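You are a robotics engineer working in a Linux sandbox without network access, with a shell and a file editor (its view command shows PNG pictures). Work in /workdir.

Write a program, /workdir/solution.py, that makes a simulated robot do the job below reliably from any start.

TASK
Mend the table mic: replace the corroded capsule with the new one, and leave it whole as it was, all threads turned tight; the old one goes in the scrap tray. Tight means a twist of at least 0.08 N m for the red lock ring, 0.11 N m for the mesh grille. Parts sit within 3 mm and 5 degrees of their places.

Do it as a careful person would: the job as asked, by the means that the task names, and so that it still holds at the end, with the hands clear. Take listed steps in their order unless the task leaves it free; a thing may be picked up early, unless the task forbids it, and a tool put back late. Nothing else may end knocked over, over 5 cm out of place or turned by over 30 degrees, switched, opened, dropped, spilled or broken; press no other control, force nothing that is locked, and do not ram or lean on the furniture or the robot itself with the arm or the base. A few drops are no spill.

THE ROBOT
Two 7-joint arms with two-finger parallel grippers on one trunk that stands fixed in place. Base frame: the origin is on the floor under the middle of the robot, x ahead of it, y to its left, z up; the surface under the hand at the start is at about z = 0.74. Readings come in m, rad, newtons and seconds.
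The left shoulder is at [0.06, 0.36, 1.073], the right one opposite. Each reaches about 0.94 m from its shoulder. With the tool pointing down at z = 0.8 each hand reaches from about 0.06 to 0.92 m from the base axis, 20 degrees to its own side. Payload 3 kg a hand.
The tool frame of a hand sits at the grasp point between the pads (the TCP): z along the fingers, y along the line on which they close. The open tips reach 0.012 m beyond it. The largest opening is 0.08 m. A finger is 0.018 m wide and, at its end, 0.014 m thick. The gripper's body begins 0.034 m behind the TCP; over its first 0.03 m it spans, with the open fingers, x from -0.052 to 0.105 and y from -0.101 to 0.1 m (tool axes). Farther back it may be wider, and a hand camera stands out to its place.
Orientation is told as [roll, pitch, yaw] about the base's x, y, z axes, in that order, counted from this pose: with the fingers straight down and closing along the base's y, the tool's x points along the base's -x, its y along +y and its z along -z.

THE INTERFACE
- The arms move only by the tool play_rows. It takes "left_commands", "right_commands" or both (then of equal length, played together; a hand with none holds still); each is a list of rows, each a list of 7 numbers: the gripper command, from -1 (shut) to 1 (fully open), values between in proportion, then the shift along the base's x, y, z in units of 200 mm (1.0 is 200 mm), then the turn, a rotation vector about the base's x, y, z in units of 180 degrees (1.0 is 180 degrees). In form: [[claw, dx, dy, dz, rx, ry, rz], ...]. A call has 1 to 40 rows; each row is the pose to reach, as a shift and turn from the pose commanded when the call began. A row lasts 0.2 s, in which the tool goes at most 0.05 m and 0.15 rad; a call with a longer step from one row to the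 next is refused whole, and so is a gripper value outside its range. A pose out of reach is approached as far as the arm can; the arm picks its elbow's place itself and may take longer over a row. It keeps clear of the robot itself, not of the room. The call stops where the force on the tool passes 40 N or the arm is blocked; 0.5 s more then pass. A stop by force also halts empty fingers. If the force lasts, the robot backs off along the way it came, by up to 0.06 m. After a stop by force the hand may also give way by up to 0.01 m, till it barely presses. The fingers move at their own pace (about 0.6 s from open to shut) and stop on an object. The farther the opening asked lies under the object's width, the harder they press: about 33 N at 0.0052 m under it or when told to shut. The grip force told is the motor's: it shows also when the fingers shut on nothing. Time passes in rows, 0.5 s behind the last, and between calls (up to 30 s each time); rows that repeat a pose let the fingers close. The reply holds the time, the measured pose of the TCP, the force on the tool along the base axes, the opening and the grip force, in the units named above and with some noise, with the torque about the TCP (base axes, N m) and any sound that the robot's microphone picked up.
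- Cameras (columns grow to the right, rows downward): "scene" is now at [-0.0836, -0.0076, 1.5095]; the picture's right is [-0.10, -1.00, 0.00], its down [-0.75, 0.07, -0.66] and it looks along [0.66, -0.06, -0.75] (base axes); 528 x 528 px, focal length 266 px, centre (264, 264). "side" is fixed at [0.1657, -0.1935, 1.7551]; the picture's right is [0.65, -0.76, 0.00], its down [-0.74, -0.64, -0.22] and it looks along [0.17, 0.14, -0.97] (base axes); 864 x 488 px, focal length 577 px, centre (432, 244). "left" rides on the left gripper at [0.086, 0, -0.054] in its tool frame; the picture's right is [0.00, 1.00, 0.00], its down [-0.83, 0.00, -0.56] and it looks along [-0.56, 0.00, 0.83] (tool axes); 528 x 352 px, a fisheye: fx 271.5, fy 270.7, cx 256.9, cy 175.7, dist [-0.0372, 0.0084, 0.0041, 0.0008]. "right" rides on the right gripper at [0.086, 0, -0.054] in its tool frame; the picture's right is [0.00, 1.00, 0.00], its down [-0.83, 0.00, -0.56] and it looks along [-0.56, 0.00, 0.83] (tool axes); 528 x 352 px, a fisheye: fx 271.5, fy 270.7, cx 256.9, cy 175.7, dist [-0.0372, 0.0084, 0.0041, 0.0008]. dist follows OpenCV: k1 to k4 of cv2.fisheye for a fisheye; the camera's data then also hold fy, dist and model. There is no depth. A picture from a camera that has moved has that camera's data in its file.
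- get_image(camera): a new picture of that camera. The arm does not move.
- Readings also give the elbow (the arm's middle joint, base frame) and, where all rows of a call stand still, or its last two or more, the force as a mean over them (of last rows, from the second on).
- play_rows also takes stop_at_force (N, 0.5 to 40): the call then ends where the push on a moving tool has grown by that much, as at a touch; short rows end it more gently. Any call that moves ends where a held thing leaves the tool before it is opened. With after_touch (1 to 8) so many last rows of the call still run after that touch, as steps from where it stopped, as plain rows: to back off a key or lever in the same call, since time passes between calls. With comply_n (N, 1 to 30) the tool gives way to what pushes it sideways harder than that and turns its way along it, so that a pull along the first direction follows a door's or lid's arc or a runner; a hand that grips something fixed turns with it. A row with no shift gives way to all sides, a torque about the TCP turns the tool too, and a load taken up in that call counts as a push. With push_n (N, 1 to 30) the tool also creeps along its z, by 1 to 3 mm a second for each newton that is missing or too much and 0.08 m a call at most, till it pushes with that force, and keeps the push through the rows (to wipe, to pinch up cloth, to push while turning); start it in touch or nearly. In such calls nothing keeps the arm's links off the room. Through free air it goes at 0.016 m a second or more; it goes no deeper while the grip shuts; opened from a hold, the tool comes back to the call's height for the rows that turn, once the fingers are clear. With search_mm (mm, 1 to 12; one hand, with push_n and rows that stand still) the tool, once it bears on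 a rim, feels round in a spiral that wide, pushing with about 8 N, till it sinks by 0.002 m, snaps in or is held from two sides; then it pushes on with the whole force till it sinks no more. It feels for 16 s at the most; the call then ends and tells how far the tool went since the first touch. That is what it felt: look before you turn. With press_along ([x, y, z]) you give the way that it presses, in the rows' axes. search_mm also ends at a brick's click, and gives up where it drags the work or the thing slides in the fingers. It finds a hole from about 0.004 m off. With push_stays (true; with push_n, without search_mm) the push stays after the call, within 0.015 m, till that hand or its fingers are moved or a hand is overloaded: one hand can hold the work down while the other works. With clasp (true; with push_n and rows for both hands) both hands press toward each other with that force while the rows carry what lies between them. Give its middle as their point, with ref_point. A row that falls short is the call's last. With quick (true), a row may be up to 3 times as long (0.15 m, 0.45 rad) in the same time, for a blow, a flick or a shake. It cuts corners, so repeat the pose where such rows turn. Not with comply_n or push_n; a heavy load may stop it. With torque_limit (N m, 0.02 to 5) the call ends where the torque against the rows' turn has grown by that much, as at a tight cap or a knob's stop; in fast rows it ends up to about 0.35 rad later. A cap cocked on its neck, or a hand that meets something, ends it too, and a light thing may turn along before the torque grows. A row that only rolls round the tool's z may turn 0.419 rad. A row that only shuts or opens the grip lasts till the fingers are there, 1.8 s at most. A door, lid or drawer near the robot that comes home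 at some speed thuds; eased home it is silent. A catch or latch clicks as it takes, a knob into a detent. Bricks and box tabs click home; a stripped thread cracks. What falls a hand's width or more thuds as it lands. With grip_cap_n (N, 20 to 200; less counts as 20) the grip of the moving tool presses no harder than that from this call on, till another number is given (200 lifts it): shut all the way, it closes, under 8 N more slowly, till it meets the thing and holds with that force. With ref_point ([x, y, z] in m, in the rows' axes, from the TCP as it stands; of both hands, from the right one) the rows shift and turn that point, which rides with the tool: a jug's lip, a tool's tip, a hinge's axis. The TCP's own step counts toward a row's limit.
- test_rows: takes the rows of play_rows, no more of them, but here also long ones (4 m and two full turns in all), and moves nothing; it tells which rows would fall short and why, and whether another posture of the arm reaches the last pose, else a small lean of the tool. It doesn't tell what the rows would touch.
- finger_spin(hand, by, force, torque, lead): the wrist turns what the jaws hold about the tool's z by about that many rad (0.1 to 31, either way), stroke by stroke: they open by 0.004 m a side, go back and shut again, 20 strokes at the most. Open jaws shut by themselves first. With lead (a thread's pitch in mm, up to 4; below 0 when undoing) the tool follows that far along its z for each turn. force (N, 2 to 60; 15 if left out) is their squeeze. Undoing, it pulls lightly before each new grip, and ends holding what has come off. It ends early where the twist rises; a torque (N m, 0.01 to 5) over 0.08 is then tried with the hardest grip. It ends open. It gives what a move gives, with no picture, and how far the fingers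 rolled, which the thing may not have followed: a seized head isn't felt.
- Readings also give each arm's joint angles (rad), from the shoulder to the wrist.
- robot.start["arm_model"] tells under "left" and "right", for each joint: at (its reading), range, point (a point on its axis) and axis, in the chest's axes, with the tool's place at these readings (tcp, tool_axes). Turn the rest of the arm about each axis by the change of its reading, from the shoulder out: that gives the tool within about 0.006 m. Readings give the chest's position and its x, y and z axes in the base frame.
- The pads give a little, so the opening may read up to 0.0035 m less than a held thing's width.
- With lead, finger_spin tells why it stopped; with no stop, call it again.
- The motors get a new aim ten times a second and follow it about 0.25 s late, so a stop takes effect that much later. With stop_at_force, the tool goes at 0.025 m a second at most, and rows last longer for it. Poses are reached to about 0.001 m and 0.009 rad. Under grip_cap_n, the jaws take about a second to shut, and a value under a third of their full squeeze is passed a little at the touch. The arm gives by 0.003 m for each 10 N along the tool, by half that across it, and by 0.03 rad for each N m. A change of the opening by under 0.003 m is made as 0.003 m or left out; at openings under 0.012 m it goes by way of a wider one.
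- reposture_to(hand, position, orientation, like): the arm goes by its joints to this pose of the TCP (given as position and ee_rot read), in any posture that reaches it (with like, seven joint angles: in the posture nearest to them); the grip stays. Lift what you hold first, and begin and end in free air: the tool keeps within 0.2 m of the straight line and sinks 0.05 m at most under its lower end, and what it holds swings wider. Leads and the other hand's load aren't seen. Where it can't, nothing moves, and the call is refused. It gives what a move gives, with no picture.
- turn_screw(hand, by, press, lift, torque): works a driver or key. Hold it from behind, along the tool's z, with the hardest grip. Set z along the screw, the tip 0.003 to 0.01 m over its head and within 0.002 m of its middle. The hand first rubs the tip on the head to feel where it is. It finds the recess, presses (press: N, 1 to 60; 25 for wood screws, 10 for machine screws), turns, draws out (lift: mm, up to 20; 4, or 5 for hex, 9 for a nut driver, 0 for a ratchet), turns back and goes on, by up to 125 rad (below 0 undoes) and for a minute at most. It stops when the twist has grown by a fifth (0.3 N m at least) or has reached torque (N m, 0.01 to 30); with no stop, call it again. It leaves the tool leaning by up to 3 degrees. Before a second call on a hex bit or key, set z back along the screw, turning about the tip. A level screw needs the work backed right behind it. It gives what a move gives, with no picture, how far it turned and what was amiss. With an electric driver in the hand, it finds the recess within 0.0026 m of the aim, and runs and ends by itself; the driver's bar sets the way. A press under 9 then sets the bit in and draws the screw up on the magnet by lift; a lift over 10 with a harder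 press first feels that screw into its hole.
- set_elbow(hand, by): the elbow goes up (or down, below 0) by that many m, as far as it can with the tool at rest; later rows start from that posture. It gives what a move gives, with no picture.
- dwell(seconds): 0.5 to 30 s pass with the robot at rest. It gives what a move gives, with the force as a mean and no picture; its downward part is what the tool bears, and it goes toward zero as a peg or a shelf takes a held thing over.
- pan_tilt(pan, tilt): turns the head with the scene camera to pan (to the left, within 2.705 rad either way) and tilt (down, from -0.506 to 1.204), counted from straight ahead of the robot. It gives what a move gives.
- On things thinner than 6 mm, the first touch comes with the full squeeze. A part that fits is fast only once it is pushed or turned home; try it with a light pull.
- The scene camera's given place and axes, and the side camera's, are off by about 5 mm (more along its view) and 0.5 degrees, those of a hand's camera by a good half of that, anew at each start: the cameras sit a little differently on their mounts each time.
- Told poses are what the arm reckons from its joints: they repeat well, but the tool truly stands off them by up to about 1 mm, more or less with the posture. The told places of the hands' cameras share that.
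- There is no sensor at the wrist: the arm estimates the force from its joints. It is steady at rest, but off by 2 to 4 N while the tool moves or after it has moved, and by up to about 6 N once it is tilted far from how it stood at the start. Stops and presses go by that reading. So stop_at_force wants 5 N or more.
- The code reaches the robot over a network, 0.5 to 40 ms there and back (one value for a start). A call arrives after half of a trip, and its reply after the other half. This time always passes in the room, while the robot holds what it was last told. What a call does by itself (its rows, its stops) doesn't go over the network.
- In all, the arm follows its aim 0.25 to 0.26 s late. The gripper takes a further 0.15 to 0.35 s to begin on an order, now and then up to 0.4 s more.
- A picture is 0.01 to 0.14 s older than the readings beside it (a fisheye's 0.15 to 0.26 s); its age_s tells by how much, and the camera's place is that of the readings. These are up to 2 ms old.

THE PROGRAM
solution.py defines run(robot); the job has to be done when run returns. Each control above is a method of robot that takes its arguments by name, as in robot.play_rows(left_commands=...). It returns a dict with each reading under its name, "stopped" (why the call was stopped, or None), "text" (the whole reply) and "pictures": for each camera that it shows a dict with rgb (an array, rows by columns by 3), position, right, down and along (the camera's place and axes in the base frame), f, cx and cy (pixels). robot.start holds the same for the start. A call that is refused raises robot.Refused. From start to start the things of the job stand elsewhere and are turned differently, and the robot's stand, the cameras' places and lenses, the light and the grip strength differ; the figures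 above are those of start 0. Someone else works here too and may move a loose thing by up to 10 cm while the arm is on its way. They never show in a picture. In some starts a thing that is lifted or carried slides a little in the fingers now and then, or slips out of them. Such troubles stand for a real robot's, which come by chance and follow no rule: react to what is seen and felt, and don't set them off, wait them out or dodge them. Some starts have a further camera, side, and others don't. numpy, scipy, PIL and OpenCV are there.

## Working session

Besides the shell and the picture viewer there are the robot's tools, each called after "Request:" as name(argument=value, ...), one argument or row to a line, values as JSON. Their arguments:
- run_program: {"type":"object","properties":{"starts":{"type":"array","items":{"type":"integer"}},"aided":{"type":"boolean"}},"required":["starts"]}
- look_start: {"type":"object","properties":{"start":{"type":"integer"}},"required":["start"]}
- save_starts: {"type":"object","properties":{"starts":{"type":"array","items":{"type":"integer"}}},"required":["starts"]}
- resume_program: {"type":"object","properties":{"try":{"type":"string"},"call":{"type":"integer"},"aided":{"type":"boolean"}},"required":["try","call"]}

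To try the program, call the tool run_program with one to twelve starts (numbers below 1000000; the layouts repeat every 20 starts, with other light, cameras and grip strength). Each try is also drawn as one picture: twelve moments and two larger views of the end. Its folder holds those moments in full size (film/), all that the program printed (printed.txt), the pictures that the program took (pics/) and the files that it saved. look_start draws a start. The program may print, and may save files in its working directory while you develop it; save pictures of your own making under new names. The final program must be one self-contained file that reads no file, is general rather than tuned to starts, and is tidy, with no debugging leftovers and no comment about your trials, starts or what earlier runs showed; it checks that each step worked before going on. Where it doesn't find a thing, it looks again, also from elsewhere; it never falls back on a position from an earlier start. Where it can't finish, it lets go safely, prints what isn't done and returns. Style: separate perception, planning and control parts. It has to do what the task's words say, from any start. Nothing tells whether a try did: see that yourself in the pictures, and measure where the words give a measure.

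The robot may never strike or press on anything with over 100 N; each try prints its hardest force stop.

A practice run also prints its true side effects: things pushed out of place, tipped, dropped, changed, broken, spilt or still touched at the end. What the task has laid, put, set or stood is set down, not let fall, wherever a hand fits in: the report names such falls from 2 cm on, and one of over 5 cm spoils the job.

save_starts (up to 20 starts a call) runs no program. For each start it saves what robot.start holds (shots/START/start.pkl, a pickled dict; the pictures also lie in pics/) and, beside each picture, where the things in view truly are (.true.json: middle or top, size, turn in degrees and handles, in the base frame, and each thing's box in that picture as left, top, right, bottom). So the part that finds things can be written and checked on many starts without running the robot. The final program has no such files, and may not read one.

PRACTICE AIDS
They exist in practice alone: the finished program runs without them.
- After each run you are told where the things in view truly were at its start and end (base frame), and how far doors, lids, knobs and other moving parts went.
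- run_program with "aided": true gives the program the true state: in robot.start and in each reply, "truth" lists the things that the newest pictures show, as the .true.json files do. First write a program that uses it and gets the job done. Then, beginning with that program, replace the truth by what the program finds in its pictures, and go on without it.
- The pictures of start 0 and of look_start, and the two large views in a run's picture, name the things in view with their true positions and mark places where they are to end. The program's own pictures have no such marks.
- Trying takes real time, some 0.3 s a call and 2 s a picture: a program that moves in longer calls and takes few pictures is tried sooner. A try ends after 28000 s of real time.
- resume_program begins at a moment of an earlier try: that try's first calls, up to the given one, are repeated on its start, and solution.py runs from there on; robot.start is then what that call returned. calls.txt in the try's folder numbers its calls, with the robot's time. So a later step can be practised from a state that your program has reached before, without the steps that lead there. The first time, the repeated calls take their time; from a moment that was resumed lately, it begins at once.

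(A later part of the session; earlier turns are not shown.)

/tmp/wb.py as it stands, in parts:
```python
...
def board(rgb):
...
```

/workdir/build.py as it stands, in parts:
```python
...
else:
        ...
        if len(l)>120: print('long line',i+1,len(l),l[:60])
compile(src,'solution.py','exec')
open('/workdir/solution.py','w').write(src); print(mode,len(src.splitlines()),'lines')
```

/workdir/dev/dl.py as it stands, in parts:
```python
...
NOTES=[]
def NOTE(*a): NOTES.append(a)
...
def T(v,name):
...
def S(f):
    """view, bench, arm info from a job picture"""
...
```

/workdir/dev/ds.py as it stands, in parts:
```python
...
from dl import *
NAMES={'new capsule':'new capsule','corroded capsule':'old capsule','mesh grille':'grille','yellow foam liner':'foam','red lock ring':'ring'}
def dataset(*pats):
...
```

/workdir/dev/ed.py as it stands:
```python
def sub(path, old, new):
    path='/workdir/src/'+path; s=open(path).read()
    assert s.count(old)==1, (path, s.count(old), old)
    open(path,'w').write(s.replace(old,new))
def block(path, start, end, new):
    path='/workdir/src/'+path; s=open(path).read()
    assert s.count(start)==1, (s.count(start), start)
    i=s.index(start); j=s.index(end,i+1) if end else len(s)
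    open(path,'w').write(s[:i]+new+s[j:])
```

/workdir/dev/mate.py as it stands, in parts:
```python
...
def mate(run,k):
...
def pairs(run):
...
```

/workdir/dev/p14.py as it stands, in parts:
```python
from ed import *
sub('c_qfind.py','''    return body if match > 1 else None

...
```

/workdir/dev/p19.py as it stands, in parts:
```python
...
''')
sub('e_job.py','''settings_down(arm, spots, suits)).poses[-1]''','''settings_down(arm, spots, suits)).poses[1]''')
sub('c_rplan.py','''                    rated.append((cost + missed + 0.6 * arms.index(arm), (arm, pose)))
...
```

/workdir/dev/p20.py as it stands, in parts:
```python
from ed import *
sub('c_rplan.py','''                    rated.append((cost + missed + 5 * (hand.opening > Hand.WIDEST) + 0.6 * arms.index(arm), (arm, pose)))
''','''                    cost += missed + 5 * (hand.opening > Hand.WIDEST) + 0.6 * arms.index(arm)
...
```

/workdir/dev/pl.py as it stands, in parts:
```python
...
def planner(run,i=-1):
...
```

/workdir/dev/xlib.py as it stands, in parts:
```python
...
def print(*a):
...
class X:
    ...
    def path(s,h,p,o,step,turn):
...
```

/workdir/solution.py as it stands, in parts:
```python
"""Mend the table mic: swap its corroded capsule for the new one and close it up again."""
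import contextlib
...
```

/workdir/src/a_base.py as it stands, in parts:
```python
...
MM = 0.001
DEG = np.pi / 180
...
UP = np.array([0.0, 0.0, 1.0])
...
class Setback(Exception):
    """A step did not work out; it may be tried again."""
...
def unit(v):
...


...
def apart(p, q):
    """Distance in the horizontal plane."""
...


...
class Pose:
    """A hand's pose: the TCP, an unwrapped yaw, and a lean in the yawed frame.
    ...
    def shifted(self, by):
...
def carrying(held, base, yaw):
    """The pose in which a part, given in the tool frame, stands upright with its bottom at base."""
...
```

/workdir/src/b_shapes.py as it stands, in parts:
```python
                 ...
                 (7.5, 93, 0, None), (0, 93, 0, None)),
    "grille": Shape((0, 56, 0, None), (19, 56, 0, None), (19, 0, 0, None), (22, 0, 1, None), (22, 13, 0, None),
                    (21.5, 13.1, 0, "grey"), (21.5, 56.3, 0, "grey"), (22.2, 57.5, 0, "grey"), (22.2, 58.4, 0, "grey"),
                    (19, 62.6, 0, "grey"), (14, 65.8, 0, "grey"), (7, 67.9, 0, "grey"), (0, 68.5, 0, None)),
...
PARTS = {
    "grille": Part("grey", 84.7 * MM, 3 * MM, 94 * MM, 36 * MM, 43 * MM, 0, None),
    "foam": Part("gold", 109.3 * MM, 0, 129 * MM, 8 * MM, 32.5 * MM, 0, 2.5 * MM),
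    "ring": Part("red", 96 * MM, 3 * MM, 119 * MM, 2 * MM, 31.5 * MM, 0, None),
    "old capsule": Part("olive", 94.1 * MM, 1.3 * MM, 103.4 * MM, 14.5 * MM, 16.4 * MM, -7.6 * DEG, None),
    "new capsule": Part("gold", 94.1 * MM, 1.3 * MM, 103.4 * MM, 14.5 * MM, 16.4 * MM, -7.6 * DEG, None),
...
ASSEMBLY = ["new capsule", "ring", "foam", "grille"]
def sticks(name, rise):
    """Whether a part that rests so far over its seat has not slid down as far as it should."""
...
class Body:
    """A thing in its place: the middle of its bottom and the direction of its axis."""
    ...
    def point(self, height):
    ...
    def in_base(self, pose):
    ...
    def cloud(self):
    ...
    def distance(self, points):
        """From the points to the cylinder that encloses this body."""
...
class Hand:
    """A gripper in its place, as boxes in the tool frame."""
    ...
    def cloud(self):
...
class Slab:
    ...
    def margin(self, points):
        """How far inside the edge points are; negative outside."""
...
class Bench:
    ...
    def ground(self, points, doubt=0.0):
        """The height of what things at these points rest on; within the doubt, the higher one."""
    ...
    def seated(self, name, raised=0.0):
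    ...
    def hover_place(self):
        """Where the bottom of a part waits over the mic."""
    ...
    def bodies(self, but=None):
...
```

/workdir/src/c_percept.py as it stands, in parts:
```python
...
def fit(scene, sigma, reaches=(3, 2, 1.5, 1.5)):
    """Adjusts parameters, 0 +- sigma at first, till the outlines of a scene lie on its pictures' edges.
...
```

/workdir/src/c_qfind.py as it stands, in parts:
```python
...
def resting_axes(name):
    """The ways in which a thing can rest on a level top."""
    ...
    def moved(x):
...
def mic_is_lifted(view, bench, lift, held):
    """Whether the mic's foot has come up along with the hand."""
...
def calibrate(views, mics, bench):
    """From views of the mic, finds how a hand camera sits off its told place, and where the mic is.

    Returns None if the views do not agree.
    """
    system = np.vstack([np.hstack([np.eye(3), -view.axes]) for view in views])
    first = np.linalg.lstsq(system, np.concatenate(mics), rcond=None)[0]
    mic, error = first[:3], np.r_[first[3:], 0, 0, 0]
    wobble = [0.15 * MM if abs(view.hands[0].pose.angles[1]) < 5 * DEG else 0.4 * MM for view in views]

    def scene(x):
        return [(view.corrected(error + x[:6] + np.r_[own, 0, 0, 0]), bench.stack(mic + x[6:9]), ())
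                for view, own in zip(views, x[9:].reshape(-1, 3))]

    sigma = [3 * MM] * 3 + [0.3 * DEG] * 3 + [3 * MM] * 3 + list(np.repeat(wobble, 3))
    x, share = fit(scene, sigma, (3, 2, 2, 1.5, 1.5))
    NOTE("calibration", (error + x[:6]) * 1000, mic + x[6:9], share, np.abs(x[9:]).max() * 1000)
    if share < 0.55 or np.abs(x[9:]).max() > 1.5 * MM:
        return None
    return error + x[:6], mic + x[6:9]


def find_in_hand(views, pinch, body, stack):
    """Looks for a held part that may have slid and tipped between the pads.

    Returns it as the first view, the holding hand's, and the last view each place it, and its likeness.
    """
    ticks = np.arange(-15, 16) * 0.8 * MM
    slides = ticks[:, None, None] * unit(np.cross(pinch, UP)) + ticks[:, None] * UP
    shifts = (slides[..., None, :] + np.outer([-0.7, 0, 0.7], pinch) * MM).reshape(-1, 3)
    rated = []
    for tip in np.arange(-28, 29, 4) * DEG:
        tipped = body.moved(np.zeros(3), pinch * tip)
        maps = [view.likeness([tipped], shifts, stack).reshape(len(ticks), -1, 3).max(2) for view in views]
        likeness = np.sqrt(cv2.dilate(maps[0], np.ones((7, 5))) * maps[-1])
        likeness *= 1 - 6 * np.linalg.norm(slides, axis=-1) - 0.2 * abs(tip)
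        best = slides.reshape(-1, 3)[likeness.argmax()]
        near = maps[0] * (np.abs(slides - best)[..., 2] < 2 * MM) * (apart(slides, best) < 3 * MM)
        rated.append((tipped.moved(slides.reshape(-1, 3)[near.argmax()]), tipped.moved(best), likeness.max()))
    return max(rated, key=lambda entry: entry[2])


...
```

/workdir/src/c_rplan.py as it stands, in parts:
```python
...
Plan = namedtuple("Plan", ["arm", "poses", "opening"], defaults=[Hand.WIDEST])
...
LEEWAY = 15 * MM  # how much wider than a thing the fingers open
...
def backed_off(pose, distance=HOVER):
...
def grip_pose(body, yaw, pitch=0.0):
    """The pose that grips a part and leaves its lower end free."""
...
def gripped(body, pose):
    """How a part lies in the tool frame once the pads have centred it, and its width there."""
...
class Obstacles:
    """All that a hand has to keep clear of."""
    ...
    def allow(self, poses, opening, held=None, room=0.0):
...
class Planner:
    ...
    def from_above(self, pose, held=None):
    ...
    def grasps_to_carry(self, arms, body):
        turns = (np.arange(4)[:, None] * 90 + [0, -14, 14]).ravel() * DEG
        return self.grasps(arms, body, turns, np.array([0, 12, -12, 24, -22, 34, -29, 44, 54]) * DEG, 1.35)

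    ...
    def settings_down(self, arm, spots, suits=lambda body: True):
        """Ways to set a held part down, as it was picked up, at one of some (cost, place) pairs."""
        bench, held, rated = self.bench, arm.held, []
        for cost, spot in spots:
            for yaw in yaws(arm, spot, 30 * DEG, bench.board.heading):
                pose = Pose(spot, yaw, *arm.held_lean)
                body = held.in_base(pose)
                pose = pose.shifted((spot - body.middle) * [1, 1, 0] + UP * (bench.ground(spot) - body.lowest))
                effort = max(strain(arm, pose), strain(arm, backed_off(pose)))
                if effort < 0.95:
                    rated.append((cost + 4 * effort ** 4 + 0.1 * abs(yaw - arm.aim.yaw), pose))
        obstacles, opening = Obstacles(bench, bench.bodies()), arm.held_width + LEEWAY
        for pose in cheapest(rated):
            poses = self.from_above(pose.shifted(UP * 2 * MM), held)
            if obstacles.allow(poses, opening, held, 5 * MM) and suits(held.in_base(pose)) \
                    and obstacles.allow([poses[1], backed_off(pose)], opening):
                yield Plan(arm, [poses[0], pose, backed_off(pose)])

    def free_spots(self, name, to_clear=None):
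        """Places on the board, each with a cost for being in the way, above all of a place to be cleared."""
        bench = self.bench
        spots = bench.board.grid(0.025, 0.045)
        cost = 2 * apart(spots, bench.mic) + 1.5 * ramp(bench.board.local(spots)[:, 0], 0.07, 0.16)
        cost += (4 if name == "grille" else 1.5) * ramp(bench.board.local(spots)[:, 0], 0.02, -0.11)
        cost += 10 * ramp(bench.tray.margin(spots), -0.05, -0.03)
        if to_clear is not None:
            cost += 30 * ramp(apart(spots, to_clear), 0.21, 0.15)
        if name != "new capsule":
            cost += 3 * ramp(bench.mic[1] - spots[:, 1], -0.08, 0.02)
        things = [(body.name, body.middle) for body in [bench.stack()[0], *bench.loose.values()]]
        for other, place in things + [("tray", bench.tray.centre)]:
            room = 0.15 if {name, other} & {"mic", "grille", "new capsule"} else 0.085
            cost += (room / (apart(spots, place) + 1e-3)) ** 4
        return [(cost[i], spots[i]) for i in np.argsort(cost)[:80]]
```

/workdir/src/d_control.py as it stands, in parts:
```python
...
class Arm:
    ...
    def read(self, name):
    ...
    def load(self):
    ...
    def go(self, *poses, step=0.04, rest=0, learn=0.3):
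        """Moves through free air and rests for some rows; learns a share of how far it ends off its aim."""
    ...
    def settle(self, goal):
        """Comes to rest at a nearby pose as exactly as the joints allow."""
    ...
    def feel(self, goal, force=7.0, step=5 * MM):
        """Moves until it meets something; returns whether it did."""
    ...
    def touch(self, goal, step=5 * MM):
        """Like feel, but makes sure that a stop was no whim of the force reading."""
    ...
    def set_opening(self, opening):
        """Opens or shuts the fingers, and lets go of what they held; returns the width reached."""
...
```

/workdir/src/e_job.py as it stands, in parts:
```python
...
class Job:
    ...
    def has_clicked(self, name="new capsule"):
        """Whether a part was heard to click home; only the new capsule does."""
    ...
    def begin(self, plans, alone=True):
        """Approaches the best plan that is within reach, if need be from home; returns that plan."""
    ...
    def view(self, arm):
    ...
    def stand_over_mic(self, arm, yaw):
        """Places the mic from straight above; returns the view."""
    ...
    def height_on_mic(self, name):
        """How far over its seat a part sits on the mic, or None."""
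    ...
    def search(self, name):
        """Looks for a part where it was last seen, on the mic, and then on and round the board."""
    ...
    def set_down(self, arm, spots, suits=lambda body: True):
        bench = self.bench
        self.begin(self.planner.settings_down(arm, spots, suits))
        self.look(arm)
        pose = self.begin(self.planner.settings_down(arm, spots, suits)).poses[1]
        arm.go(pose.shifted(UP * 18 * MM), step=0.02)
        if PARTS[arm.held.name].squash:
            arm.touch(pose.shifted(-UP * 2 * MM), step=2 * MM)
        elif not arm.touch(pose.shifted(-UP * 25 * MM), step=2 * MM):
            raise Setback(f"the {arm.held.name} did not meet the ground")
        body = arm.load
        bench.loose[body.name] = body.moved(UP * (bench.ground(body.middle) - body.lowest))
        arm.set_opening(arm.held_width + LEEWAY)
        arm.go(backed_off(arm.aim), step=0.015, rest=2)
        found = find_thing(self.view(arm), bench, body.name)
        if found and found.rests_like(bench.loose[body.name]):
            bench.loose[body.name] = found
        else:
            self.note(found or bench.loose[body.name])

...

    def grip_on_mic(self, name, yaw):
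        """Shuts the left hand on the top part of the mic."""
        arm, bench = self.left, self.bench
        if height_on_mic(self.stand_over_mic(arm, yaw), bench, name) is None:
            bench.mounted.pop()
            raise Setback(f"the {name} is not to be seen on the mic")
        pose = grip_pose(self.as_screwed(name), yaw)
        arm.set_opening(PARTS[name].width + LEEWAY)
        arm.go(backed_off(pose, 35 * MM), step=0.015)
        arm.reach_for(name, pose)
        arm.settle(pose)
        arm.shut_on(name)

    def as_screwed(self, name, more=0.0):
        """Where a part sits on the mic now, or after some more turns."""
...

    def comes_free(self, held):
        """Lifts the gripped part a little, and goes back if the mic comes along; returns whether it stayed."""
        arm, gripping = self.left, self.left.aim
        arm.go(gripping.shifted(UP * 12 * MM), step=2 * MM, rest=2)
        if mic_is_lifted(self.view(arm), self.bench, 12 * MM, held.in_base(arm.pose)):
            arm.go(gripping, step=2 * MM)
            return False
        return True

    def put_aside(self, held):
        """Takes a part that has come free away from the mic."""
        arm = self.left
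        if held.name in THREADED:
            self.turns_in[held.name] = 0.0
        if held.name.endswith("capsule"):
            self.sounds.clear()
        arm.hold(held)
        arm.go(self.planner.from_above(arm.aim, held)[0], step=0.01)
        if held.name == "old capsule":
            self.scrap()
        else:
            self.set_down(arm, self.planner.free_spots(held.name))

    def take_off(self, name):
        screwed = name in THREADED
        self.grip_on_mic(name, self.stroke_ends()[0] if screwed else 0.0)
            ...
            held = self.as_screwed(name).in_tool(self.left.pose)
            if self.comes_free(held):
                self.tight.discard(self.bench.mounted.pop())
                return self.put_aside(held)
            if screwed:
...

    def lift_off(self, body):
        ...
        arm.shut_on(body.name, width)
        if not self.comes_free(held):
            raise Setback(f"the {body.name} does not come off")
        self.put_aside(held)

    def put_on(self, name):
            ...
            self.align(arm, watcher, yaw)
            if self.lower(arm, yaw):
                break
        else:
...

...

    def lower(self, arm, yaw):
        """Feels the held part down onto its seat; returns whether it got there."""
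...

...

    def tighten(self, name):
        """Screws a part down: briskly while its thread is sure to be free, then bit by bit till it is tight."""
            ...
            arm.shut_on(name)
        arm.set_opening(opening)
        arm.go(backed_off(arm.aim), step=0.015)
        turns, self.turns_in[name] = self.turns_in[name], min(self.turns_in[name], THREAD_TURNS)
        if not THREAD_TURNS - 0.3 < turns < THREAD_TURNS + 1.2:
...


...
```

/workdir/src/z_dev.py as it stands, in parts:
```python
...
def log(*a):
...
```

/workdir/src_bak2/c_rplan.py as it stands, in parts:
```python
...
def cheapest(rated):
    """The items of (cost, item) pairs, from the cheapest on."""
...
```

```bash
cd /workdir/dev; cat > p21.py <<'E'
from ed import *
sub('b_shapes.py','''(22, 0, 1, None), (22, 13, 0, None),
                    (21.5, 13.1, 0, "grey"), (21.5, 56.3, 0, "grey")''','''(22, 0, 1, None), (22, 13, 1, None),
                    (21.5, 13.1, 0, "grey"), (21.5, 56.3, 1, "grey")''')
sub('c_qfind.py','''    slides = ticks[:, None, None] * unit(np.cross(pinch, UP)) + ticks[:, None] * UP
''','''    rises = np.arange(12 * MM, -min(body.shape.height - PARTS[body.name].free, 22 * MM), -0.8 * MM)
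    slides = ticks[:, None, None] * unit(np.cross(pinch, UP)) + rises[:, None] * UP
''')
sub('c_qfind.py','''1 - 6 * np.linalg.norm(slides, axis=-1) - 0.2 * abs(tip)''','''1 - 6 * np.minimum(np.linalg.norm(slides, axis=-1), 12 * MM) - 0.2 * abs(tip)''')
block('c_qfind.py','''    sigma = [3 * MM] * 3 + [0.3 * DEG] * 3''','''def find_in_hand''','''    for height_doubt in (3 * MM, 0.01 * MM):
        sigma = [3 * MM] * 3 + [0.3 * DEG] * 3 + [3 * MM, 3 * MM, height_doubt] + list(np.repeat(wobble, 3))
        x, share = fit(scene, sigma, (3, 2, 2, 1.5, 1.5))
        error, mic = error + x[:6], mic + x[6:9]
        NOTE("calibration", error * 1000, mic, share, np.abs(x[9:]).max() * 1000)
        rise = UP * (bench.board.centre - mic)[2]
        if abs(rise[2]) > 10 * MM:
            break
        error, mic = error + np.r_[rise @ views[1].axes, 0, 0, 0], mic + rise
    return (error, mic) if share > 0.55 and np.abs(x[9:]).max() < 1.5 * MM else None


''')
sub('c_qfind.py','''    Returns None if the views do not agree.
''','''    Pictures tell little of height, so the board's is kept unless they clearly gainsay it.
    Returns None if the views do not agree.
''')
block('c_rplan.py','''        obstacles, opening = Obstacles(bench, bench.bodies()), arm.held_width + LEEWAY''','''    def free_spots''','''        obstacles = Obstacles(bench, bench.bodies())
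        for (leeway, room), pose in itertools.product(((LEEWAY, 5 * MM), (0.6 * LEEWAY, 0)), cheapest(rated)):
            poses, opening = self.from_above(pose.shifted(UP * 2 * MM), held), arm.held_width + leeway
            if obstacles.allow(poses, opening, held, room) and suits(held.in_base(pose)) \\
                    and obstacles.allow([poses[1], backed_off(pose)], opening):
                yield Plan(arm, [poses[0], pose, backed_off(pose)], opening)

''')
sub('e_job.py','''        pose = self.begin(self.planner.settings_down(arm, spots, suits)).poses[1]
        arm.go(pose.shifted(UP * 18 * MM), step=0.02)
''','''        _, (_, pose, _), opening = self.begin(self.planner.settings_down(arm, spots, suits))
        arm.go(pose.shifted(UP * 26 * MM), step=0.02)
''')
sub('e_job.py','''        arm.set_opening(arm.held_width + LEEWAY)
        arm.go(backed_off(arm.aim), step=0.015, rest=2)
''','''        arm.set_opening(opening)
        arm.go(backed_off(arm.aim), step=0.015, rest=2)
''')
block('e_job.py','''    def grip_on_mic(self''','''        pose = grip_pose(self.as_screwed(name), yaw)''','''    def stand_over(self, name, yaw):
        """Takes the left hand over the top part of the mic, and makes sure that it is there."""
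        if height_on_mic(self.stand_over_mic(self.left, yaw), self.bench, name) is None:
            self.bench.mounted.pop()
            raise Setback(f"the {name} is not to be seen on the mic")

    def grip_on_mic(self, name, yaw):
        """Shuts the left hand on the top part of the mic."""
        arm = self.left
        self.stand_over(name, yaw)
''')
block('e_job.py','''    def comes_free(self''','''    def put_aside''','''    def comes_free(self, arm, held, watcher):
        """Lifts the gripped part a little, and goes back if the mic comes along; returns whether it stayed."""
        gripping = arm.aim
        arm.go(gripping.shifted(UP * 12 * MM), step=2 * MM, rest=2)
        if mic_is_lifted(self.view(watcher), self.bench, 12 * MM, held.in_base(arm.pose)):
            arm.go(gripping, step=2 * MM)
            return False
        return True

''')
sub('e_job.py','''            if self.comes_free(held):
''','''            if self.comes_free(self.left, held, self.left):
''')
sub('e_job.py','''        if not self.comes_free(held):
''','''        if not self.comes_free(arm, held, arm):
''')
sub('e_job.py','''            if self.lower(arm, yaw):
''','''            if self.lower(arm, watcher, yaw):
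''')
block('e_job.py','''    def lower(self''','''    def tighten''','''    def lower(self, arm, watcher, yaw):
        """Feels the held part down onto the mic; returns whether it has got to its seat or has caught on."""
        name = arm.held.name
        part, home = PARTS[name], carrying(arm.held, self.bench.seated(name).base, yaw)
        entry = home.shifted(UP * (part.entry - part.seat + 2 * MM))
        arm.settle(carrying(arm.held, self.bench.hover_place(), yaw))
        if arm.touch(entry):
            return self.has_clicked(name) or not self.comes_free(arm, arm.held, watcher)
        for aside in np.array([(0, 0, 0), (1, 0, 0), (-1, 0, 0), (0, 1, 0), (0, -1, 0)]) * MM:
            arm.settle(entry.shifted(aside))
            met = arm.touch(home.shifted(aside - UP * 4 * MM), step=1.5 * MM)
            rise = arm.pose.position[2] - home.position[2]
            NOTE("lowered", met, rise * 1000)
            if self.has_clicked(name) or (not sticks(name, rise) and (met or rise > -3 * MM or part.squash)):
                return True
            if not self.comes_free(arm, arm.held, watcher):
                return True
        return False

    def press_capsule(self):
        """Pushes the new capsule home with the shut fingertips."""
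        arm = self.left
        self.stand_over("new capsule", 0.0)
        capsule = self.bench.seated("new capsule")
        top = Pose(capsule.point(capsule.shape.height + Hand.TIP), 0.0)
        arm.set_opening(0)
        arm.go(top.shifted(UP * 12 * MM), step=0.01)
        for force in (25, 31):
            if not self.has_clicked() and arm.touch(top.shifted(-UP * 12 * MM), step=2 * MM):
                arm.feel(arm.aim.shifted(-UP * 15 * MM), force, 1 * MM)
        arm.go(top.shifted(UP * 30 * MM), step=5 * MM)
        if not self.has_clicked():
            raise Setback("the new capsule does not click home")

''')
E
python3 p21.py; cd ..; python3 build.py final; python3 build.py dev; cd dev; cat mate.py; cat inh.py; grep -h "lowered" ../runs/0[23]*/log.txt | awk '{print $2, int($3)}' | sort | uniq -c
```

```text
final 2105 lines
dev 2211 lines
import sys; sys.path.insert(0,'/workdir/dev')
from dl import *
import time
def mate(run,k):
    v,B=S('%s/x%03d'%(run,k)); w,_=S('%s/x%03d'%(run,k+1))
    del NOTES[:]; del LAST[:]
    res=measure_mating(v,w,B,v.hands[0].pose,v.load)
    return v,w,B,res
def pairs(run):
    L=open(f'/workdir/runs/{run}/log.txt').read().split('\n'); P=[(int(l[1:].split()[0]),int(l.split()[2][1:])) for l in L if ' pic x' in l and l.startswith('#')]
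    return [k for (n,k),(m,_) in zip(P,P[1:]) if m==n+1]
def one(a):
    run,k=a
    v,B=S('%s/x%03d'%(run,k))
    if not v.load: return None
    t0=time.process_time(); v,w,B,res=mate(run,k); dt=time.process_time()-t0
    name={'new capsule':'new capsule'}.get(v.load.name,v.load.name)
    t=T(w,name); t=T(v,name) if t is None else t; m=T(w,'table mic')
    mi=' '.join(f'{n[1]:.2f}/{n[2]:.2f}' for n in NOTES if n[0]=='mic'); ma=[n for n in NOTES if n[0]=='mating']
    s=f'{run[4:]} {k} {v.load.name[:7]:7} mic {mi} '+(f'L {ma[0][1]:.2f} sh {ma[0][2]} dm {ma[0][4].round(1)}' if ma else '')
    if res and t is not None and m is not None:
        tl=[x['tilt'] for x in w.truth+v.truth if name in x['name']][0]
        s+=f' err {((res[1].middle-res[0]-(t-np.r_[m[:2],0.749]))*1000).round(1)} tilt {np.degrees(angle_between(res[1].axis,UP)):.1f}/{tl}'
    elif not res: s+=' NONE'
    return s+f' {dt:.1f}s'
if __name__=='__main__':
    if len(sys.argv)==3 and sys.argv[2].isdigit():
        run,k=sys.argv[1],int(sys.argv[2])
        v,w,B,res=mate(run,k)
        for n in NOTES: print(n)
        sc=[s[0] for s in LAST] if LAST else [(v,B.stack()+[v.load],()),(w,B.stack()+[v.load],())]
        ims=[]
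        for view,bodies,_ in sc: ims+=[np.hstack([overlay(view,bodies,420,focus=bodies[-1],pad=40),cv2.resize(rgb(view),(630,420))])]
        show(ims,1)
    else:
        from multiprocessing import Pool
        jobs=[(os.path.basename(d),k) for p in sys.argv[1:] for d in sorted(glob.glob('/workdir/runs/'+p+'*')) for k in pairs(os.path.basename(d))]
        with Pool(4) as p:
            for s in p.map(one,jobs):
                if s: print(s)
import sys; sys.path.insert(0,'/workdir/dev')
from dl import *
def one(f):
    v,B=S(f[len('/workdir/runs/'):-4])
    h=v.hands[0].pose
    if v.load:
        l=find_in_hand([v],h.axes[:,1],v.load,[])
        return f'{f[18:-4]:26} held {v.load.name:12} {l[-1]:.2f} shift {((l[1].middle-v.load.middle)*1000).round(1)} tip {np.degrees(angle_between(l[1].axis,v.load.axis)):.0f}'
    b=Body('foam',h.to_base(np.array([0,0,0.020])),-h.axes[:,2])
    v.hands=[Hand(h,0.03),v.hands[1]]
    return f'{f[18:-4]:26} none {find_in_hand([v],h.axes[:,1],b,[])[-1]:.2f}'
if __name__=='__main__':
    from multiprocessing import Pool
    fs=[f for p in sys.argv[1:] for f in sorted(glob.glob('/workdir/runs/'+p+'*/x*.pkl')) if int(os.path.basename(f)[1:4])>12 and 'scene' not in f]
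    with Pool(2) as p: R=p.map(one,fs)
    for r in R:
        if 'held foam' in r: print(r)
    for n in ('grille','ring','old','new'): print(n,sorted(r.split('shift')[0].split()[-1] for r in R if 'held '+n in r)[:8])
    print(*sorted((r for r in R if 'none' in r),key=lambda r:r.split()[-1])[-10:],sep='\n')
      2 False -1
      1 False -2
      5 False -3
      5 False -4
      1 False 0
      2 True -1
     43 True 0
     52 True 1
      2 True 10
     13 True 11
      4 True 2
      2 True 20
      2 True 21
      5 True 22
      6 True 23
     50 True 3
     59 True 4
      4 True 8
     28 True 9
```

```bash
cd /workdir/dev; cat > t6.py <<'E'
from mate import *
def lift(a):
    run,k=a
    v,B=S('%s/x%03d'%(run,k))
    if not v.load: return None
    w,_=S('%s/x%03d'%(run,k+1)); del NOTES[:]
    mic_is_lifted(w,B,12*MM,v.load)
    m=T(w,'table mic')
    return run,k,v.load.name,NOTES[-1][1],NOTES[-1][2][2],None if m is None else m[2]
if __name__=='__main__':
    from multiprocessing import Pool
    jobs=[(os.path.basename(d),k) for p in ('031','033') for d in sorted(glob.glob('/workdir/runs/'+p+'*')) for k in pairs(os.path.basename(d))]
    with Pool(2) as p: R=[r for r in p.map(lift,jobs) if r]
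    print(len(R),np.percentile([r[4] for r in R],[0,10,50,90,99,100])); print([r for r in R if r[4]>3 or (r[5] or 0)>0.802])
E
python3 t6.py; python3 mate.py 031 033 027_start171 027_start176 027_start177 026_start177 > /tmp/mate.txt; python3 - <<'E'
import re,numpy as np
L=open('/tmp/mate.txt').read().split('\n'); print(len(L)); T=[]
for l in L:
    m=re.search(r'err \[([^\]]*)\] tilt ([\d.]+)/(\d+) ([\d.]+)s',l)
    if m:
        e=np.array(m[1].split(),float); T.append(float(m[4]))
        if np.abs(e).max()>1.8 or abs(float(m[2])-int(m[3]))>2.5: print(l[:25],l[l.index(' L '):l.index(' sh')],m[0])
    elif l: print(l[:130])
print(np.mean(T))
E
```

```text
115 [-1. -1.  0.  0.  1. 12.]
[('033_start204', 73, 'grille', np.float64(0.09420339359888687), np.float64(12.0), np.float64(0.848))]
139
start181 46 foam    mic 0  L 0.73 err [-0.2  0.5 -0.1] tilt 2.6/0 1.6s
start182 54 foam    mic 0  L 0.68 err [-1.   1.9 -0.3] tilt 0.5/0 1.9s
start182 56 foam    mic 0  L 0.70 err [-0.4  0.7 -0.5] tilt 2.8/0 1.8s
start184 62 grille  mic 0  L 0.48 err [-0.7 -0.6  1.9] tilt 0.4/0 2.6s
start188 55 grille  mic 0  L 0.52 err [-1.4  1.3  2.1] tilt 0.8/0 2.8s
start191 55 foam    mic 0  L 0.73 err [-0.   2.1  0.4] tilt 0.1/0 1.7s
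start200 58 grille  mic 0  L 0.52 err [0.8 0.2 2. ] tilt 0.9/1 2.8s
start202 56 foam    mic 0  L 0.60 err [-1.3  1.6 -0.1] tilt 0.6/11 1.5s
start202 62 grille  mic 0  L 0.52 err [-0.3 -0.2  2.1] tilt 0.7/0 2.6s
start203 54 grille  mic 0  L 0.53 err [-0.1  0.8  2.4] tilt 0.8/0 2.7s
start204 67 grille  mic 0  L 0.46 err [-1.  -0.4  2.4] tilt 0.9/1 2.6s
start204 69 grille  mic 0  L 0.46 err [-1.7 -0.4  2.1] tilt 0.7/1 2.7s
start204 71 grille  mic 0  L 0.47 err [-1.5  0.2  2. ] tilt 3.2/3 2.7s
start204 73 grille  mic 0.13/0.18  NONE 0.2s
start208 42 ring    mic 0  L 0.59 err [-0.7  0.3  2.1] tilt 0.3/0 1.4s
start208 55 grille  mic 0  L 0.52 err [-0.  -0.2  2.5] tilt 0.6/1 2.7s
start209 57 grille  mic 0  L 0.46 err [ 1.4 -0.1  2.5] tilt 0.0/0 2.4s
start211 73 grille  mic 0  L 0.48 err [-0.5 -0.   2.5] tilt 0.2/0 2.6s
start171 77 grille  mic 0  L 0.49 err [-0.4  0.4  2.3] tilt 0.6/0 2.8s
start176 42 new cap mic 0  L 0.38 err [-0.4  0.2  0.2] tilt 4.0/0 1.2s
start176 44 new cap mic 0  L 0.39 err [-0.6  0.4 -0. ] tilt 0.5/4 1.2s
start176 56 foam    mic 0  L 0.64 err [ 0.9 -1.6  2.8] tilt 4.0/14 1.4s
start176 58 foam    mic 0  L 0.61 err [ 0.9 -1.9  2.9] tilt 4.1/14 1.9s
start176 60 foam    mic 0  L 0.55 err [ 1.2 -2.   0.5] tilt 3.3/14 1.9s
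start176 62 foam    mic 0  L 0.54 err [ 1.1 -2.   0.6] tilt 3.4/14 2.1s
start176 98 grille  mic 0  L 0.56 err [-0.7  0.6  2.1] tilt 1.0/0 2.5s
start177 93 foam    mic 0  L 0.39 err [-2.   1.5 10.3] tilt 0.2/0 1.4s
start177 95 foam    mic 0  L 0.37 err [-1.4  0.3 13.2] tilt 3.8/0 1.3s
start177 97 foam    mic 0  L 0.40 err [-0.3  0.1  9.5] tilt 0.2/0 1.4s
start177 99 foam    mic 0  L 0.38 err [-0.6  2.3  9.6] tilt 7.8/0 1.7s
start177 105 grille  mic   L 0.57 err [-1.5  0.9  2.2] tilt 1.0/0 2.6s
start177 50 new cap mic 0  L 0.19 err [-7.9 13.3 20.8] tilt 19.8/29 2.1s
1.937956204379562
```

```bash
cd /workdir/dev; cat > t7.py <<'E'
from pl import *
runs=[os.path.basename(r) for r in sorted(glob.glob('/workdir/runs/03[13]_*'))]
def one(seed):
    rng=np.random.default_rng(seed); run=runs[seed%len(runs)]
    P,B,arms=planner(run,6)
    for a in arms: a.aim=a.home
    name='old capsule'; B.mounted=[]; B.loose.pop(name,None)
    while True:
        p=B.mic+np.r_[rng.uniform(-0.08,0.2),rng.uniform(-0.15,0.3),0]
        axes=resting_axes(name); ax=axes[rng.integers(2,len(axes))] if rng.random()<0.8 else axes[rng.integers(2)]
        b=Body(name,p,ax); b=b.moved(UP*(B.ground(b.middle)-b.lowest))
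        if apart(b.middle,B.mic)>0.06 and B.tray.margin(b.middle)<-0.025 and all(apart(b.middle,o.middle)>0.04 for o in B.loose.values()): break
    plan=next(P.grasps_to_carry(arms,b),None)
    if not plan: return run,'nograsp',None,None
    arm=plan.arm; pose=plan.poses[-1]; arm.held,arm.held_width=gripped(b,pose); arm.held_lean=pose.angles[1:]; arm.aim=pose
    s=next(P.settings_down(arm,[(0,B.tray.centre)] if arm is arms[0] else P.free_spots(name)),None)
    return run,arm.side,(round(np.degrees(pose.angles[1])),round(arm.held_width*1000),round(ax[2])),s and round((s.opening-arm.held_width)*1000)
if __name__=='__main__':
    from multiprocessing import Pool
    from collections import Counter
    with Pool(2) as p: R=p.map(one,range(192),4)
    for k,n in sorted(Counter((r[1:]) for r in R).items(),key=str): print(k,n)
    print([r for r in R if r[3] is None and r[2] and r[2][0]==0])
E
time python3 t7.py
```

```text
('left', (-12, 16, 0), 15) 2
('left', (-12, 16, 0), 9) 5
('left', (-12, 16, 1), 15) 2
('left', (-12, 22, -1), 15) 1
('left', (-12, 35, 0), 9) 3
('left', (-22, 16, 1), 9) 1
('left', (-22, 35, 0), 9) 1
('left', (-22, 35, 0), None) 1
('left', (0, 16, 0), 9) 21
('left', (0, 16, 1), 15) 4
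('left', (0, 22, -1), 15) 8
('left', (0, 35, 0), 9) 25
('left', (12, 16, 0), 9) 2
('left', (12, 16, 1), 15) 2
('left', (12, 22, -1), 15) 6
('left', (12, 35, 0), 9) 2
('left', (24, 16, 0), 9) 4
('left', (24, 16, 1), 15) 1
('left', (24, 22, -1), 15) 3
('left', (24, 35, 0), 9) 6
('left', (34, 16, 0), 9) 1
('left', (34, 16, 0), None) 2
('left', (34, 35, 0), None) 2
('left', (44, 35, 0), None) 2
('left', (54, 22, -1), None) 1
('nograsp', None, None) 58
('right', (-12, 16, 0), 15) 1
('right', (-12, 35, 0), 15) 1
('right', (-22, 16, 0), 15) 1
('right', (-29, 22, -1), 15) 1
('right', (0, 16, 0), 15) 4
('right', (0, 16, 1), 15) 3
('right', (0, 22, -1), 15) 1
('right', (0, 35, 0), 15) 4
('right', (24, 16, 0), 15) 2
('right', (24, 35, 0), 15) 1
('right', (34, 35, 0), 15) 2
('right', (44, 16, 0), 15) 2
('right', (44, 35, 0), 15) 3
[]
real	0m17.231s
user	0m33.747s
sys	0m0.084s
```

```bash
cd /workdir/dev; cat > t8.py <<'E'
"""simulate freeing a fallen part among the others"""
from pl import *
runs=[os.path.basename(r) for r in sorted(glob.glob('/workdir/runs/03[13]_*'))]
def state(run):
    for i in range(4,12):
        P,B,arms=planner(run,i)
        if B.mounted==['old capsule']: return P,B,arms
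def carry(P,B,plan,name,spots,suits=lambda b:True):
    arm=plan.arm; pose=plan.poses[-1]; old=B.loose.pop(name); arm.held,arm.held_width=gripped(old,pose); arm.held_lean=pose.angles[1:]; arm.aim=pose
    s=next(P.settings_down(arm,spots(),suits),None)
    B.loose[name]=arm.held.in_base(s.poses[1]) if s else old
    arm.held=None; arm.aim=arm.home
    return bool(s)
def one(seed):
    rng=np.random.default_rng(seed); run=runs[seed%len(runs)]
    P,B,arms=state(run)
    for a in arms: a.aim=a.home; a.held=None
    name=['old capsule','new capsule','ring','foam'][seed//len(runs)%4]
    B.mounted={'old capsule':[],'new capsule':[],'ring':ASSEMBLY[:1],'foam':ASSEMBLY[:2]}[name]
    for n in B.mounted+[name]: B.loose.pop(n,None)
    while True:
        p=B.mic+np.r_[rng.uniform(-0.08,0.2),rng.uniform(-0.15,0.3),0]
        axes=resting_axes(name); ax=axes[rng.integers(2,len(axes))] if rng.random()<0.8 else axes[rng.integers(2)]
        b=Body(name,p,ax); b=b.moved(UP*(B.ground(b.middle)-b.lowest))
        if apart(b.middle,B.mic)>0.045 and B.tray.margin(b.middle)<-0.02 and all(o.distance(b.cloud()).min()>0.001 for o in B.loose.values()): break
    B.loose[name]=b; log=[]
    for _ in range(5):
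        if next(P.grasps_to_carry(arms,b),None): return name,log,True
        place=b.middle
        if hasattr(P,'blockers'): nb=list(itertools.islice(P.blockers(b),1))
        else: nb=cheapest((apart(body.middle, place), other) for other, body in B.loose.items() if other in PARTS and other != name and apart(body.middle, place) < 0.19)
        if not nb: log.append('none'); break
        plan=next(P.grasps_to_carry(arms,B.loose[nb[0]]),None)
        if not plan: log.append(nb[0]+' stuck'); break
        if not carry(P,B,plan,nb[0],lambda: P.free_spots(nb[0],place)): log.append(nb[0]+' nospot'); break
        log.append(nb[0])
    return name,log+[(run,(b.middle-B.mic).round(3),b.axis.round(1))],False
if __name__=='__main__':
    from multiprocessing import Pool
    from collections import Counter
    with Pool(2) as p: R=p.map(one,range(384),4)
    print(Counter((r[0],len(r[1])) for r in R if r[2]))
    for r in R:
        if not r[2]: print(r[:2])
E
time python3 t8.py
```

```text
Counter({('foam', 0): 70, ('ring', 0): 67, ('old capsule', 0): 64, ('new capsule', 0): 64, ('ring', 1): 26, ('new capsule', 1): 25, ('old capsule', 1): 24, ('foam', 1): 24, ('old capsule', 2): 1, ('new capsule', 2): 1})
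('old capsule', ['new capsule', 'grille', 'none', ('031_start186', array([ 0.06, -0.01,  0.01]), array([-0.7, -0.7, -0.1]))])
('new capsule', ['none', ('031_start182', array([ 0.05, -0.03,  0.01]), array([-0.5,  0.9, -0.1]))])
('old capsule', ['grille', 'foam', 'none', ('031_start182', array([0.2 , 0.25, 0.01]), array([ 0.7,  0.7, -0.1]))])
('old capsule', ['grille', 'new capsule', 'none', ('033_start209', array([0.06, 0.  , 0.01]), array([-0.5,  0.9, -0.1]))])
('old capsule', ['grille', 'foam', 'none', ('033_start210', array([0.19, 0.26, 0.01]), array([ 0.5, -0.9, -0.1]))])
('new capsule', ['none', ('031_start187', array([-0.05, -0.07,  0.01]), array([ 0.8, -0.6, -0.1]))])
('ring', ['grille', 'none', ('031_start183', array([0.2 , 0.2 , 0.02]), array([ 0.7, -0.7,  0. ]))])
('ring', ['none', ('033_start208', array([-0.06,  0.  ,  0.02]), array([ 0.1, -1. ,  0. ]))])
('foam', ['none', ('033_start202', array([-0.05, -0.02,  0.03]), array([-0.8, -0.6,  0. ]))])
('foam', ['grille', 'none', ('033_start203', array([0.19, 0.24, 0.02]), array([ 0.5, -0.9,  0. ]))])
('old capsule', ['grille', 'none', ('031_start181', array([ 0.05, -0.02,  0.01]), array([-0.7,  0.7, -0.1]))])
('old capsule', ['foam', 'ring', 'grille', 'none', ('031_start187', array([0.09, 0.31, 0.01]), array([ 0.7,  0.7, -0.1]))])
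('new capsule', ['grille', 'foam', 'none', ('031_start180', array([0.19, 0.19, 0.01]), array([ 0.7,  0.7, -0.1]))])
('new capsule', ['grille', 'none', ('031_start182', array([0.21, 0.11, 0.01]), array([ 0.8, -0.6, -0.1]))])
('ring', ['grille', 'none', ('031_start185', array([0.04, 0.05, 0.02]), array([ 0.1, -1. ,  0. ]))])
('old capsule', ['new capsule', 'none', ('033_start202', array([-0.04, -0.04,  0.01]), array([-1. , -0.2, -0.1]))])
('new capsule', ['grille', 'none', ('033_start201', array([0.06, 0.  , 0.01]), array([ 0.3, -0.9, -0.1]))])
('new capsule', ['grille', 'none', ('033_start211', array([-0.01,  0.06,  0.01]), array([-1. , -0.2, -0.1]))])
real	0m58.825s
user	1m56.271s
sys	0m0.136s
```

```bash
cd /workdir/dev; cat > p22.py <<'E'
from ed import *
sub('c_rplan.py','''[0, -14, 14]).ravel()''','''[0, -14, 14, -28, 28]).ravel()''')
E
python3 p22.py; time python3 t8.py
```

```text
Counter({('ring', 0): 74, ('foam', 0): 74, ('old capsule', 0): 68, ('new capsule', 0): 68, ('new capsule', 1): 23, ('old capsule', 1): 22, ('ring', 1): 20, ('foam', 1): 20, ('new capsule', 2): 1})
('old capsule', ['new capsule', 'grille', 'none', ('031_start186', array([ 0.06, -0.01,  0.01]), array([-0.7, -0.7, -0.1]))])
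('new capsule', ['none', ('031_start182', array([ 0.05, -0.03,  0.01]), array([-0.5,  0.9, -0.1]))])
('old capsule', ['grille', 'foam', 'none', ('031_start182', array([0.2 , 0.25, 0.01]), array([ 0.7,  0.7, -0.1]))])
('old capsule', ['grille', 'new capsule', 'none', ('033_start209', array([0.06, 0.  , 0.01]), array([-0.5,  0.9, -0.1]))])
('old capsule', ['grille', 'foam', 'none', ('033_start210', array([0.19, 0.26, 0.01]), array([ 0.5, -0.9, -0.1]))])
('new capsule', ['none', ('031_start187', array([-0.05, -0.07,  0.01]), array([ 0.8, -0.6, -0.1]))])
('ring', ['grille', 'none', ('031_start183', array([0.2 , 0.2 , 0.02]), array([ 0.7, -0.7,  0. ]))])
('ring', ['none', ('033_start208', array([-0.06,  0.  ,  0.02]), array([ 0.1, -1. ,  0. ]))])
('foam', ['none', ('033_start202', array([-0.05, -0.02,  0.03]), array([-0.8, -0.6,  0. ]))])
('foam', ['grille', 'none', ('033_start203', array([0.19, 0.24, 0.02]), array([ 0.5, -0.9,  0. ]))])
('old capsule', ['grille', 'none', ('031_start181', array([ 0.05, -0.02,  0.01]), array([-0.7,  0.7, -0.1]))])
('old capsule', ['new capsule', 'none', ('033_start202', array([-0.04, -0.04,  0.01]), array([-1. , -0.2, -0.1]))])
('new capsule', ['grille', 'none', ('033_start201', array([0.06, 0.  , 0.01]), array([ 0.3, -0.9, -0.1]))])
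('new capsule', ['grille', 'none', ('033_start211', array([-0.01,  0.06,  0.01]), array([-1. , -0.2, -0.1]))])
real	1m13.265s
user	2m23.846s
sys	0m0.122s
```

```bash
cd /workdir; python3 - <<'E'
import glob,re,numpy as np
N={'new capsule':'new capsule','old capsule':'corroded capsule','grille':'mesh grille','foam':'yellow foam liner','ring':'red lock ring'}
seen=set()
for f in sorted(glob.glob('runs/0*/log.txt')):
    L=open(f).read().split('\n'); mic=None; want=None
    inj='inject' in open(f.replace('log.txt','solution.py')).read().lower()
    for l in L:
        m=re.match(r'\s+T (.*) \[(.*)\] yaw .* tilt (\d+)',l)
        if m:
            p=np.array(m[2].split(','),float)
            if m[1]=='table mic': mic=p
            if want and m[1]==N[want] and mic is not None:
                key=(f.split('_')[-1],want,tuple(p.round(2)))
                if key not in seen: print(f.split('/')[1],'inj' if inj else '   ',want,(p-mic)[:2].round(2),'r',round(float(np.hypot(*(p-mic)[:2])),3),'z',p[2],m[3])
                seen.add(key); want=None
        m=re.match(r'!!!!! the (.*) slipped out',l)
        if m: want=m[1]
E
```

```text
020_start121     foam [0.01 0.01] r 0.009 z 0.886 34
020_start123     foam [-0. -0.] r 0.002 z 0.906 1
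020_start126     foam [-0. -0.] r 0.001 z 0.874 0
021_start145     grille [-0.05  0.18] r 0.192 z 0.783 0
021_start147     grille [-0.15  0.17] r 0.226 z 0.771 163
021_start150     new capsule [ 0.18 -0.09] r 0.202 z 0.76 98
021_start150     new capsule [-0.04  0.15] r 0.159 z 0.767 180
021_start156     grille [0. 0.] r 0.0 z 0.871 0
024_start160 inj new capsule [ 0.02 -0.1 ] r 0.102 z 0.76 98
024_start160 inj foam [ 0. -0.] r 0.001 z 0.906 0
024_start160 inj grille [0.12 0.16] r 0.194 z 0.783 0
024_start161 inj old capsule [0.04 0.09] r 0.1 z 0.767 0
024_start163 inj old capsule [0.05 0.06] r 0.079 z 0.76 98
024_start165 inj grille [0.11 0.16] r 0.192 z 0.783 0
024_start165 inj new capsule [ 0.07 -0.14] r 0.156 z 0.76 98
024_start165 inj grille [0. 0.] r 0.001 z 0.933 0
024_start169 inj new capsule [ 0.16 -0.08] r 0.176 z 0.76 98
024_start169 inj new capsule [-0.06  0.04] r 0.071 z 0.76 98
024_start169 inj new capsule [-0.11  0.09] r 0.143 z 0.753 72
024_start169 inj new capsule [ 0.07 -0.24] r 0.252 z 0.751 98
024_start169 inj foam [0. 0.] r 0.001 z 0.906 0
024_start169 inj grille [-0.  0.] r 0.001 z 0.935 0
024_start172 inj foam [0. 0.] r 0.001 z 0.905 0
024_start172 inj grille [0.06 0.08] r 0.103 z 0.783 0
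024_start178 inj grille [0.12 0.13] r 0.179 z 0.783 0
025_start161 inj grille [0.11 0.14] r 0.171 z 0.783 0
025_start161 inj grille [0. 0.] r 0.001 z 0.871 0
025_start162 inj ring [-0.03  0.1 ] r 0.106 z 0.756 0
025_start162 inj old capsule [0.15 0.33] r 0.365 z 0.771 0
025_start162 inj ring [-0.05  0.13] r 0.142 z 0.756 180
025_start162 inj ring [0. 0.] r 0.0 z 0.855 0
025_start162 inj grille [0.12 0.13] r 0.177 z 0.771 90
025_start164 inj ring [0. 0.] r 0.0 z 0.855 0
025_start167 inj grille [0. 0.] r 0.0 z 0.871 0
025_start167 inj grille [0.09 0.16] r 0.179 z 0.783 0
025_start167 inj old capsule [0.15 0.33] r 0.364 z 0.771 0
025_start167 inj new capsule [0. 0.] r 0.0 z 0.862 0
025_start167 inj grille [0.09 0.16] r 0.178 z 0.783 0
025_start171 inj foam [ 0. -0.] r 0.002 z 0.874 0
025_start171 inj ring [0. 0.] r 0.0 z 0.855 0
025_start171 inj ring [0.05 0.29] r 0.296 z 0.756 0
025_start171 inj ring [ 0. -0.] r 0.001 z 0.873 22
025_start173 inj grille [0.09 0.1 ] r 0.136 z 0.771 90
025_start173 inj old capsule [0.15 0.33] r 0.36 z 0.771 0
025_start173 inj ring [0. 0.] r 0.003 z 0.872 39
025_start175 inj old capsule [0.1 0.2] r 0.225 z 0.767 0
025_start175 inj old capsule [-0.03  0.26] r 0.264 z 0.767 0
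025_start175 inj old capsule [-0.05  0.26] r 0.267 z 0.885 97
025_start175 inj old capsule [-0.04  0.26] r 0.266 z 0.76 98
025_start178 inj ring [0. 0.] r 0.001 z 0.872 24
026_start162 inj new capsule [-0.01 -0.12] r 0.119 z 0.76 98
026_start162 inj foam [0.02 0.11] r 0.109 z 0.764 0
026_start162 inj foam [-0.02  0.32] r 0.317 z 0.917 1
026_start166 inj grille [0.07 0.15] r 0.165 z 0.783 0
026_start166 inj old capsule [0.16 0.33] r 0.369 z 0.771 0
026_start166 inj ring [0. 0.] r 0.0 z 0.855 0
026_start168 inj grille [0.07 0.1 ] r 0.118 z 0.771 90
026_start168 inj foam [0. 0.] r 0.001 z 0.886 0
026_start168 inj ring [0. 0.] r 0.001 z 0.855 0
026_start170 inj grille [0.14 0.12] r 0.183 z 0.783 0
026_start170 inj old capsule [0.03 0.13] r 0.132 z 0.76 98
026_start171 inj grille [ 0. -0.] r 0.001 z 0.871 0
026_start171 inj grille [0.07 0.1 ] r 0.118 z 0.783 0
026_start171 inj ring [0.06 0.26] r 0.264 z 0.756 0
026_start171 inj old capsule [0.09 0.2 ] r 0.222 z 0.767 0
026_start171 inj old capsule [0.15 0.33] r 0.362 z 0.771 0
026_start173 inj grille [-0.  0.] r 0.001 z 0.871 0
026_start173 inj ring [0.01 0.22] r 0.217 z 0.756 180
026_start173 inj old capsule [0.06 0.14] r 0.157 z 0.767 0
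026_start173 inj old capsule [0.11 0.25] r 0.277 z 0.767 0
026_start177 inj ring [0.01 0.29] r 0.289 z 0.756 0
026_start177 inj old capsule [0.11 0.23] r 0.26 z 0.767 0
026_start177 inj new capsule [ 0.16 -0.04] r 0.159 z 0.76 98
026_start177 inj new capsule [ 0.04 -0.06] r 0.071 z 0.76 98
026_start178 inj grille [0.17 0.19] r 0.257 z 0.771 90
026_start178 inj ring [0.1  0.03] r 0.104 z 0.756 0
026_start178 inj foam [ 0.   -0.01] r 0.005 z 0.886 22
026_start178 inj foam [ 0.   -0.01] r 0.005 z 0.898 22
026_start178 inj foam [0.01 0.15] r 0.153 z 0.916 90
026_start178 inj foam [0. 0.] r 0.0 z 0.874 0
027_start159 inj old capsule [0.16 0.33] r 0.366 z 0.771 0
027_start162 inj grille [0.11 0.13] r 0.177 z 0.783 0
027_start162 inj old capsule [0.14 0.3 ] r 0.333 z 0.771 0
027_start162 inj new capsule [-0.   -0.14] r 0.139 z 0.76 98
027_start171 inj grille [0.07 0.08] r 0.107 z 0.783 0
027_start171 inj new capsule [ 0.08 -0.03] r 0.087 z 0.76 98
027_start171 inj grille [0.08 0.08] r 0.108 z 0.771 90
027_start174 inj grille [0. 0.] r 0.0 z 0.871 0
027_start174 inj new capsule [0. 0.] r 0.0 z 0.862 0
027_start174 inj ring [0.02 0.14] r 0.144 z 0.756 0
027_start176 inj ring [-0.02  0.07] r 0.075 z 0.756 0
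027_start176 inj new capsule [-0.    0.01] r 0.005 z 0.865 17
027_start176 inj ring [0. 0.] r 0.001 z 0.855 0
027_start177 inj foam [0. 0.] r 0.001 z 0.874 0
027_start177 inj new capsule [0.08 0.04] r 0.088 z 0.76 98
027_start177 inj grille [0.17 0.21] r 0.272 z 0.783 0
027_start177 inj new capsule [0.14 0.04] r 0.148 z 0.76 98
027_start179 inj grille [0. 0.] r 0.0 z 0.871 0
027_start179 inj old capsule [ 0.02 -0.19] r 0.194 z 0.758 0
027_start179 inj old capsule [0.15 0.33] r 0.366 z 0.771 0
027_start179 inj old capsule [0.15 0.33] r 0.367 z 0.892 0
027_start179 inj ring [0.06 0.27] r 0.272 z 0.756 0
031_start184     new capsule [ 0.12 -0.13] r 0.171 z 0.767 180
031_start186     grille [0.09 0.16] r 0.187 z 0.783 0
031_start186     grille [-0.03  0.14] r 0.139 z 0.771 90
031_start187     grille [0. 0.] r 0.0 z 0.871 0
033_start204     new capsule [ 0.13 -0.11] r 0.173 z 0.76 98
033_start205     old capsule [0.11 0.07] r 0.13 z 0.76 98
033_start210     grille [0.07 0.18] r 0.191 z 0.771 90
033_start211     grille [0.11 0.13] r 0.174 z 0.783 0
033_start211     foam [0.03 0.26] r 0.263 z 0.916 180
```

```bash
cd /workdir; python3 build.py final; python3 build.py dev
```

```text
final 2105 lines
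dev 2211 lines
```

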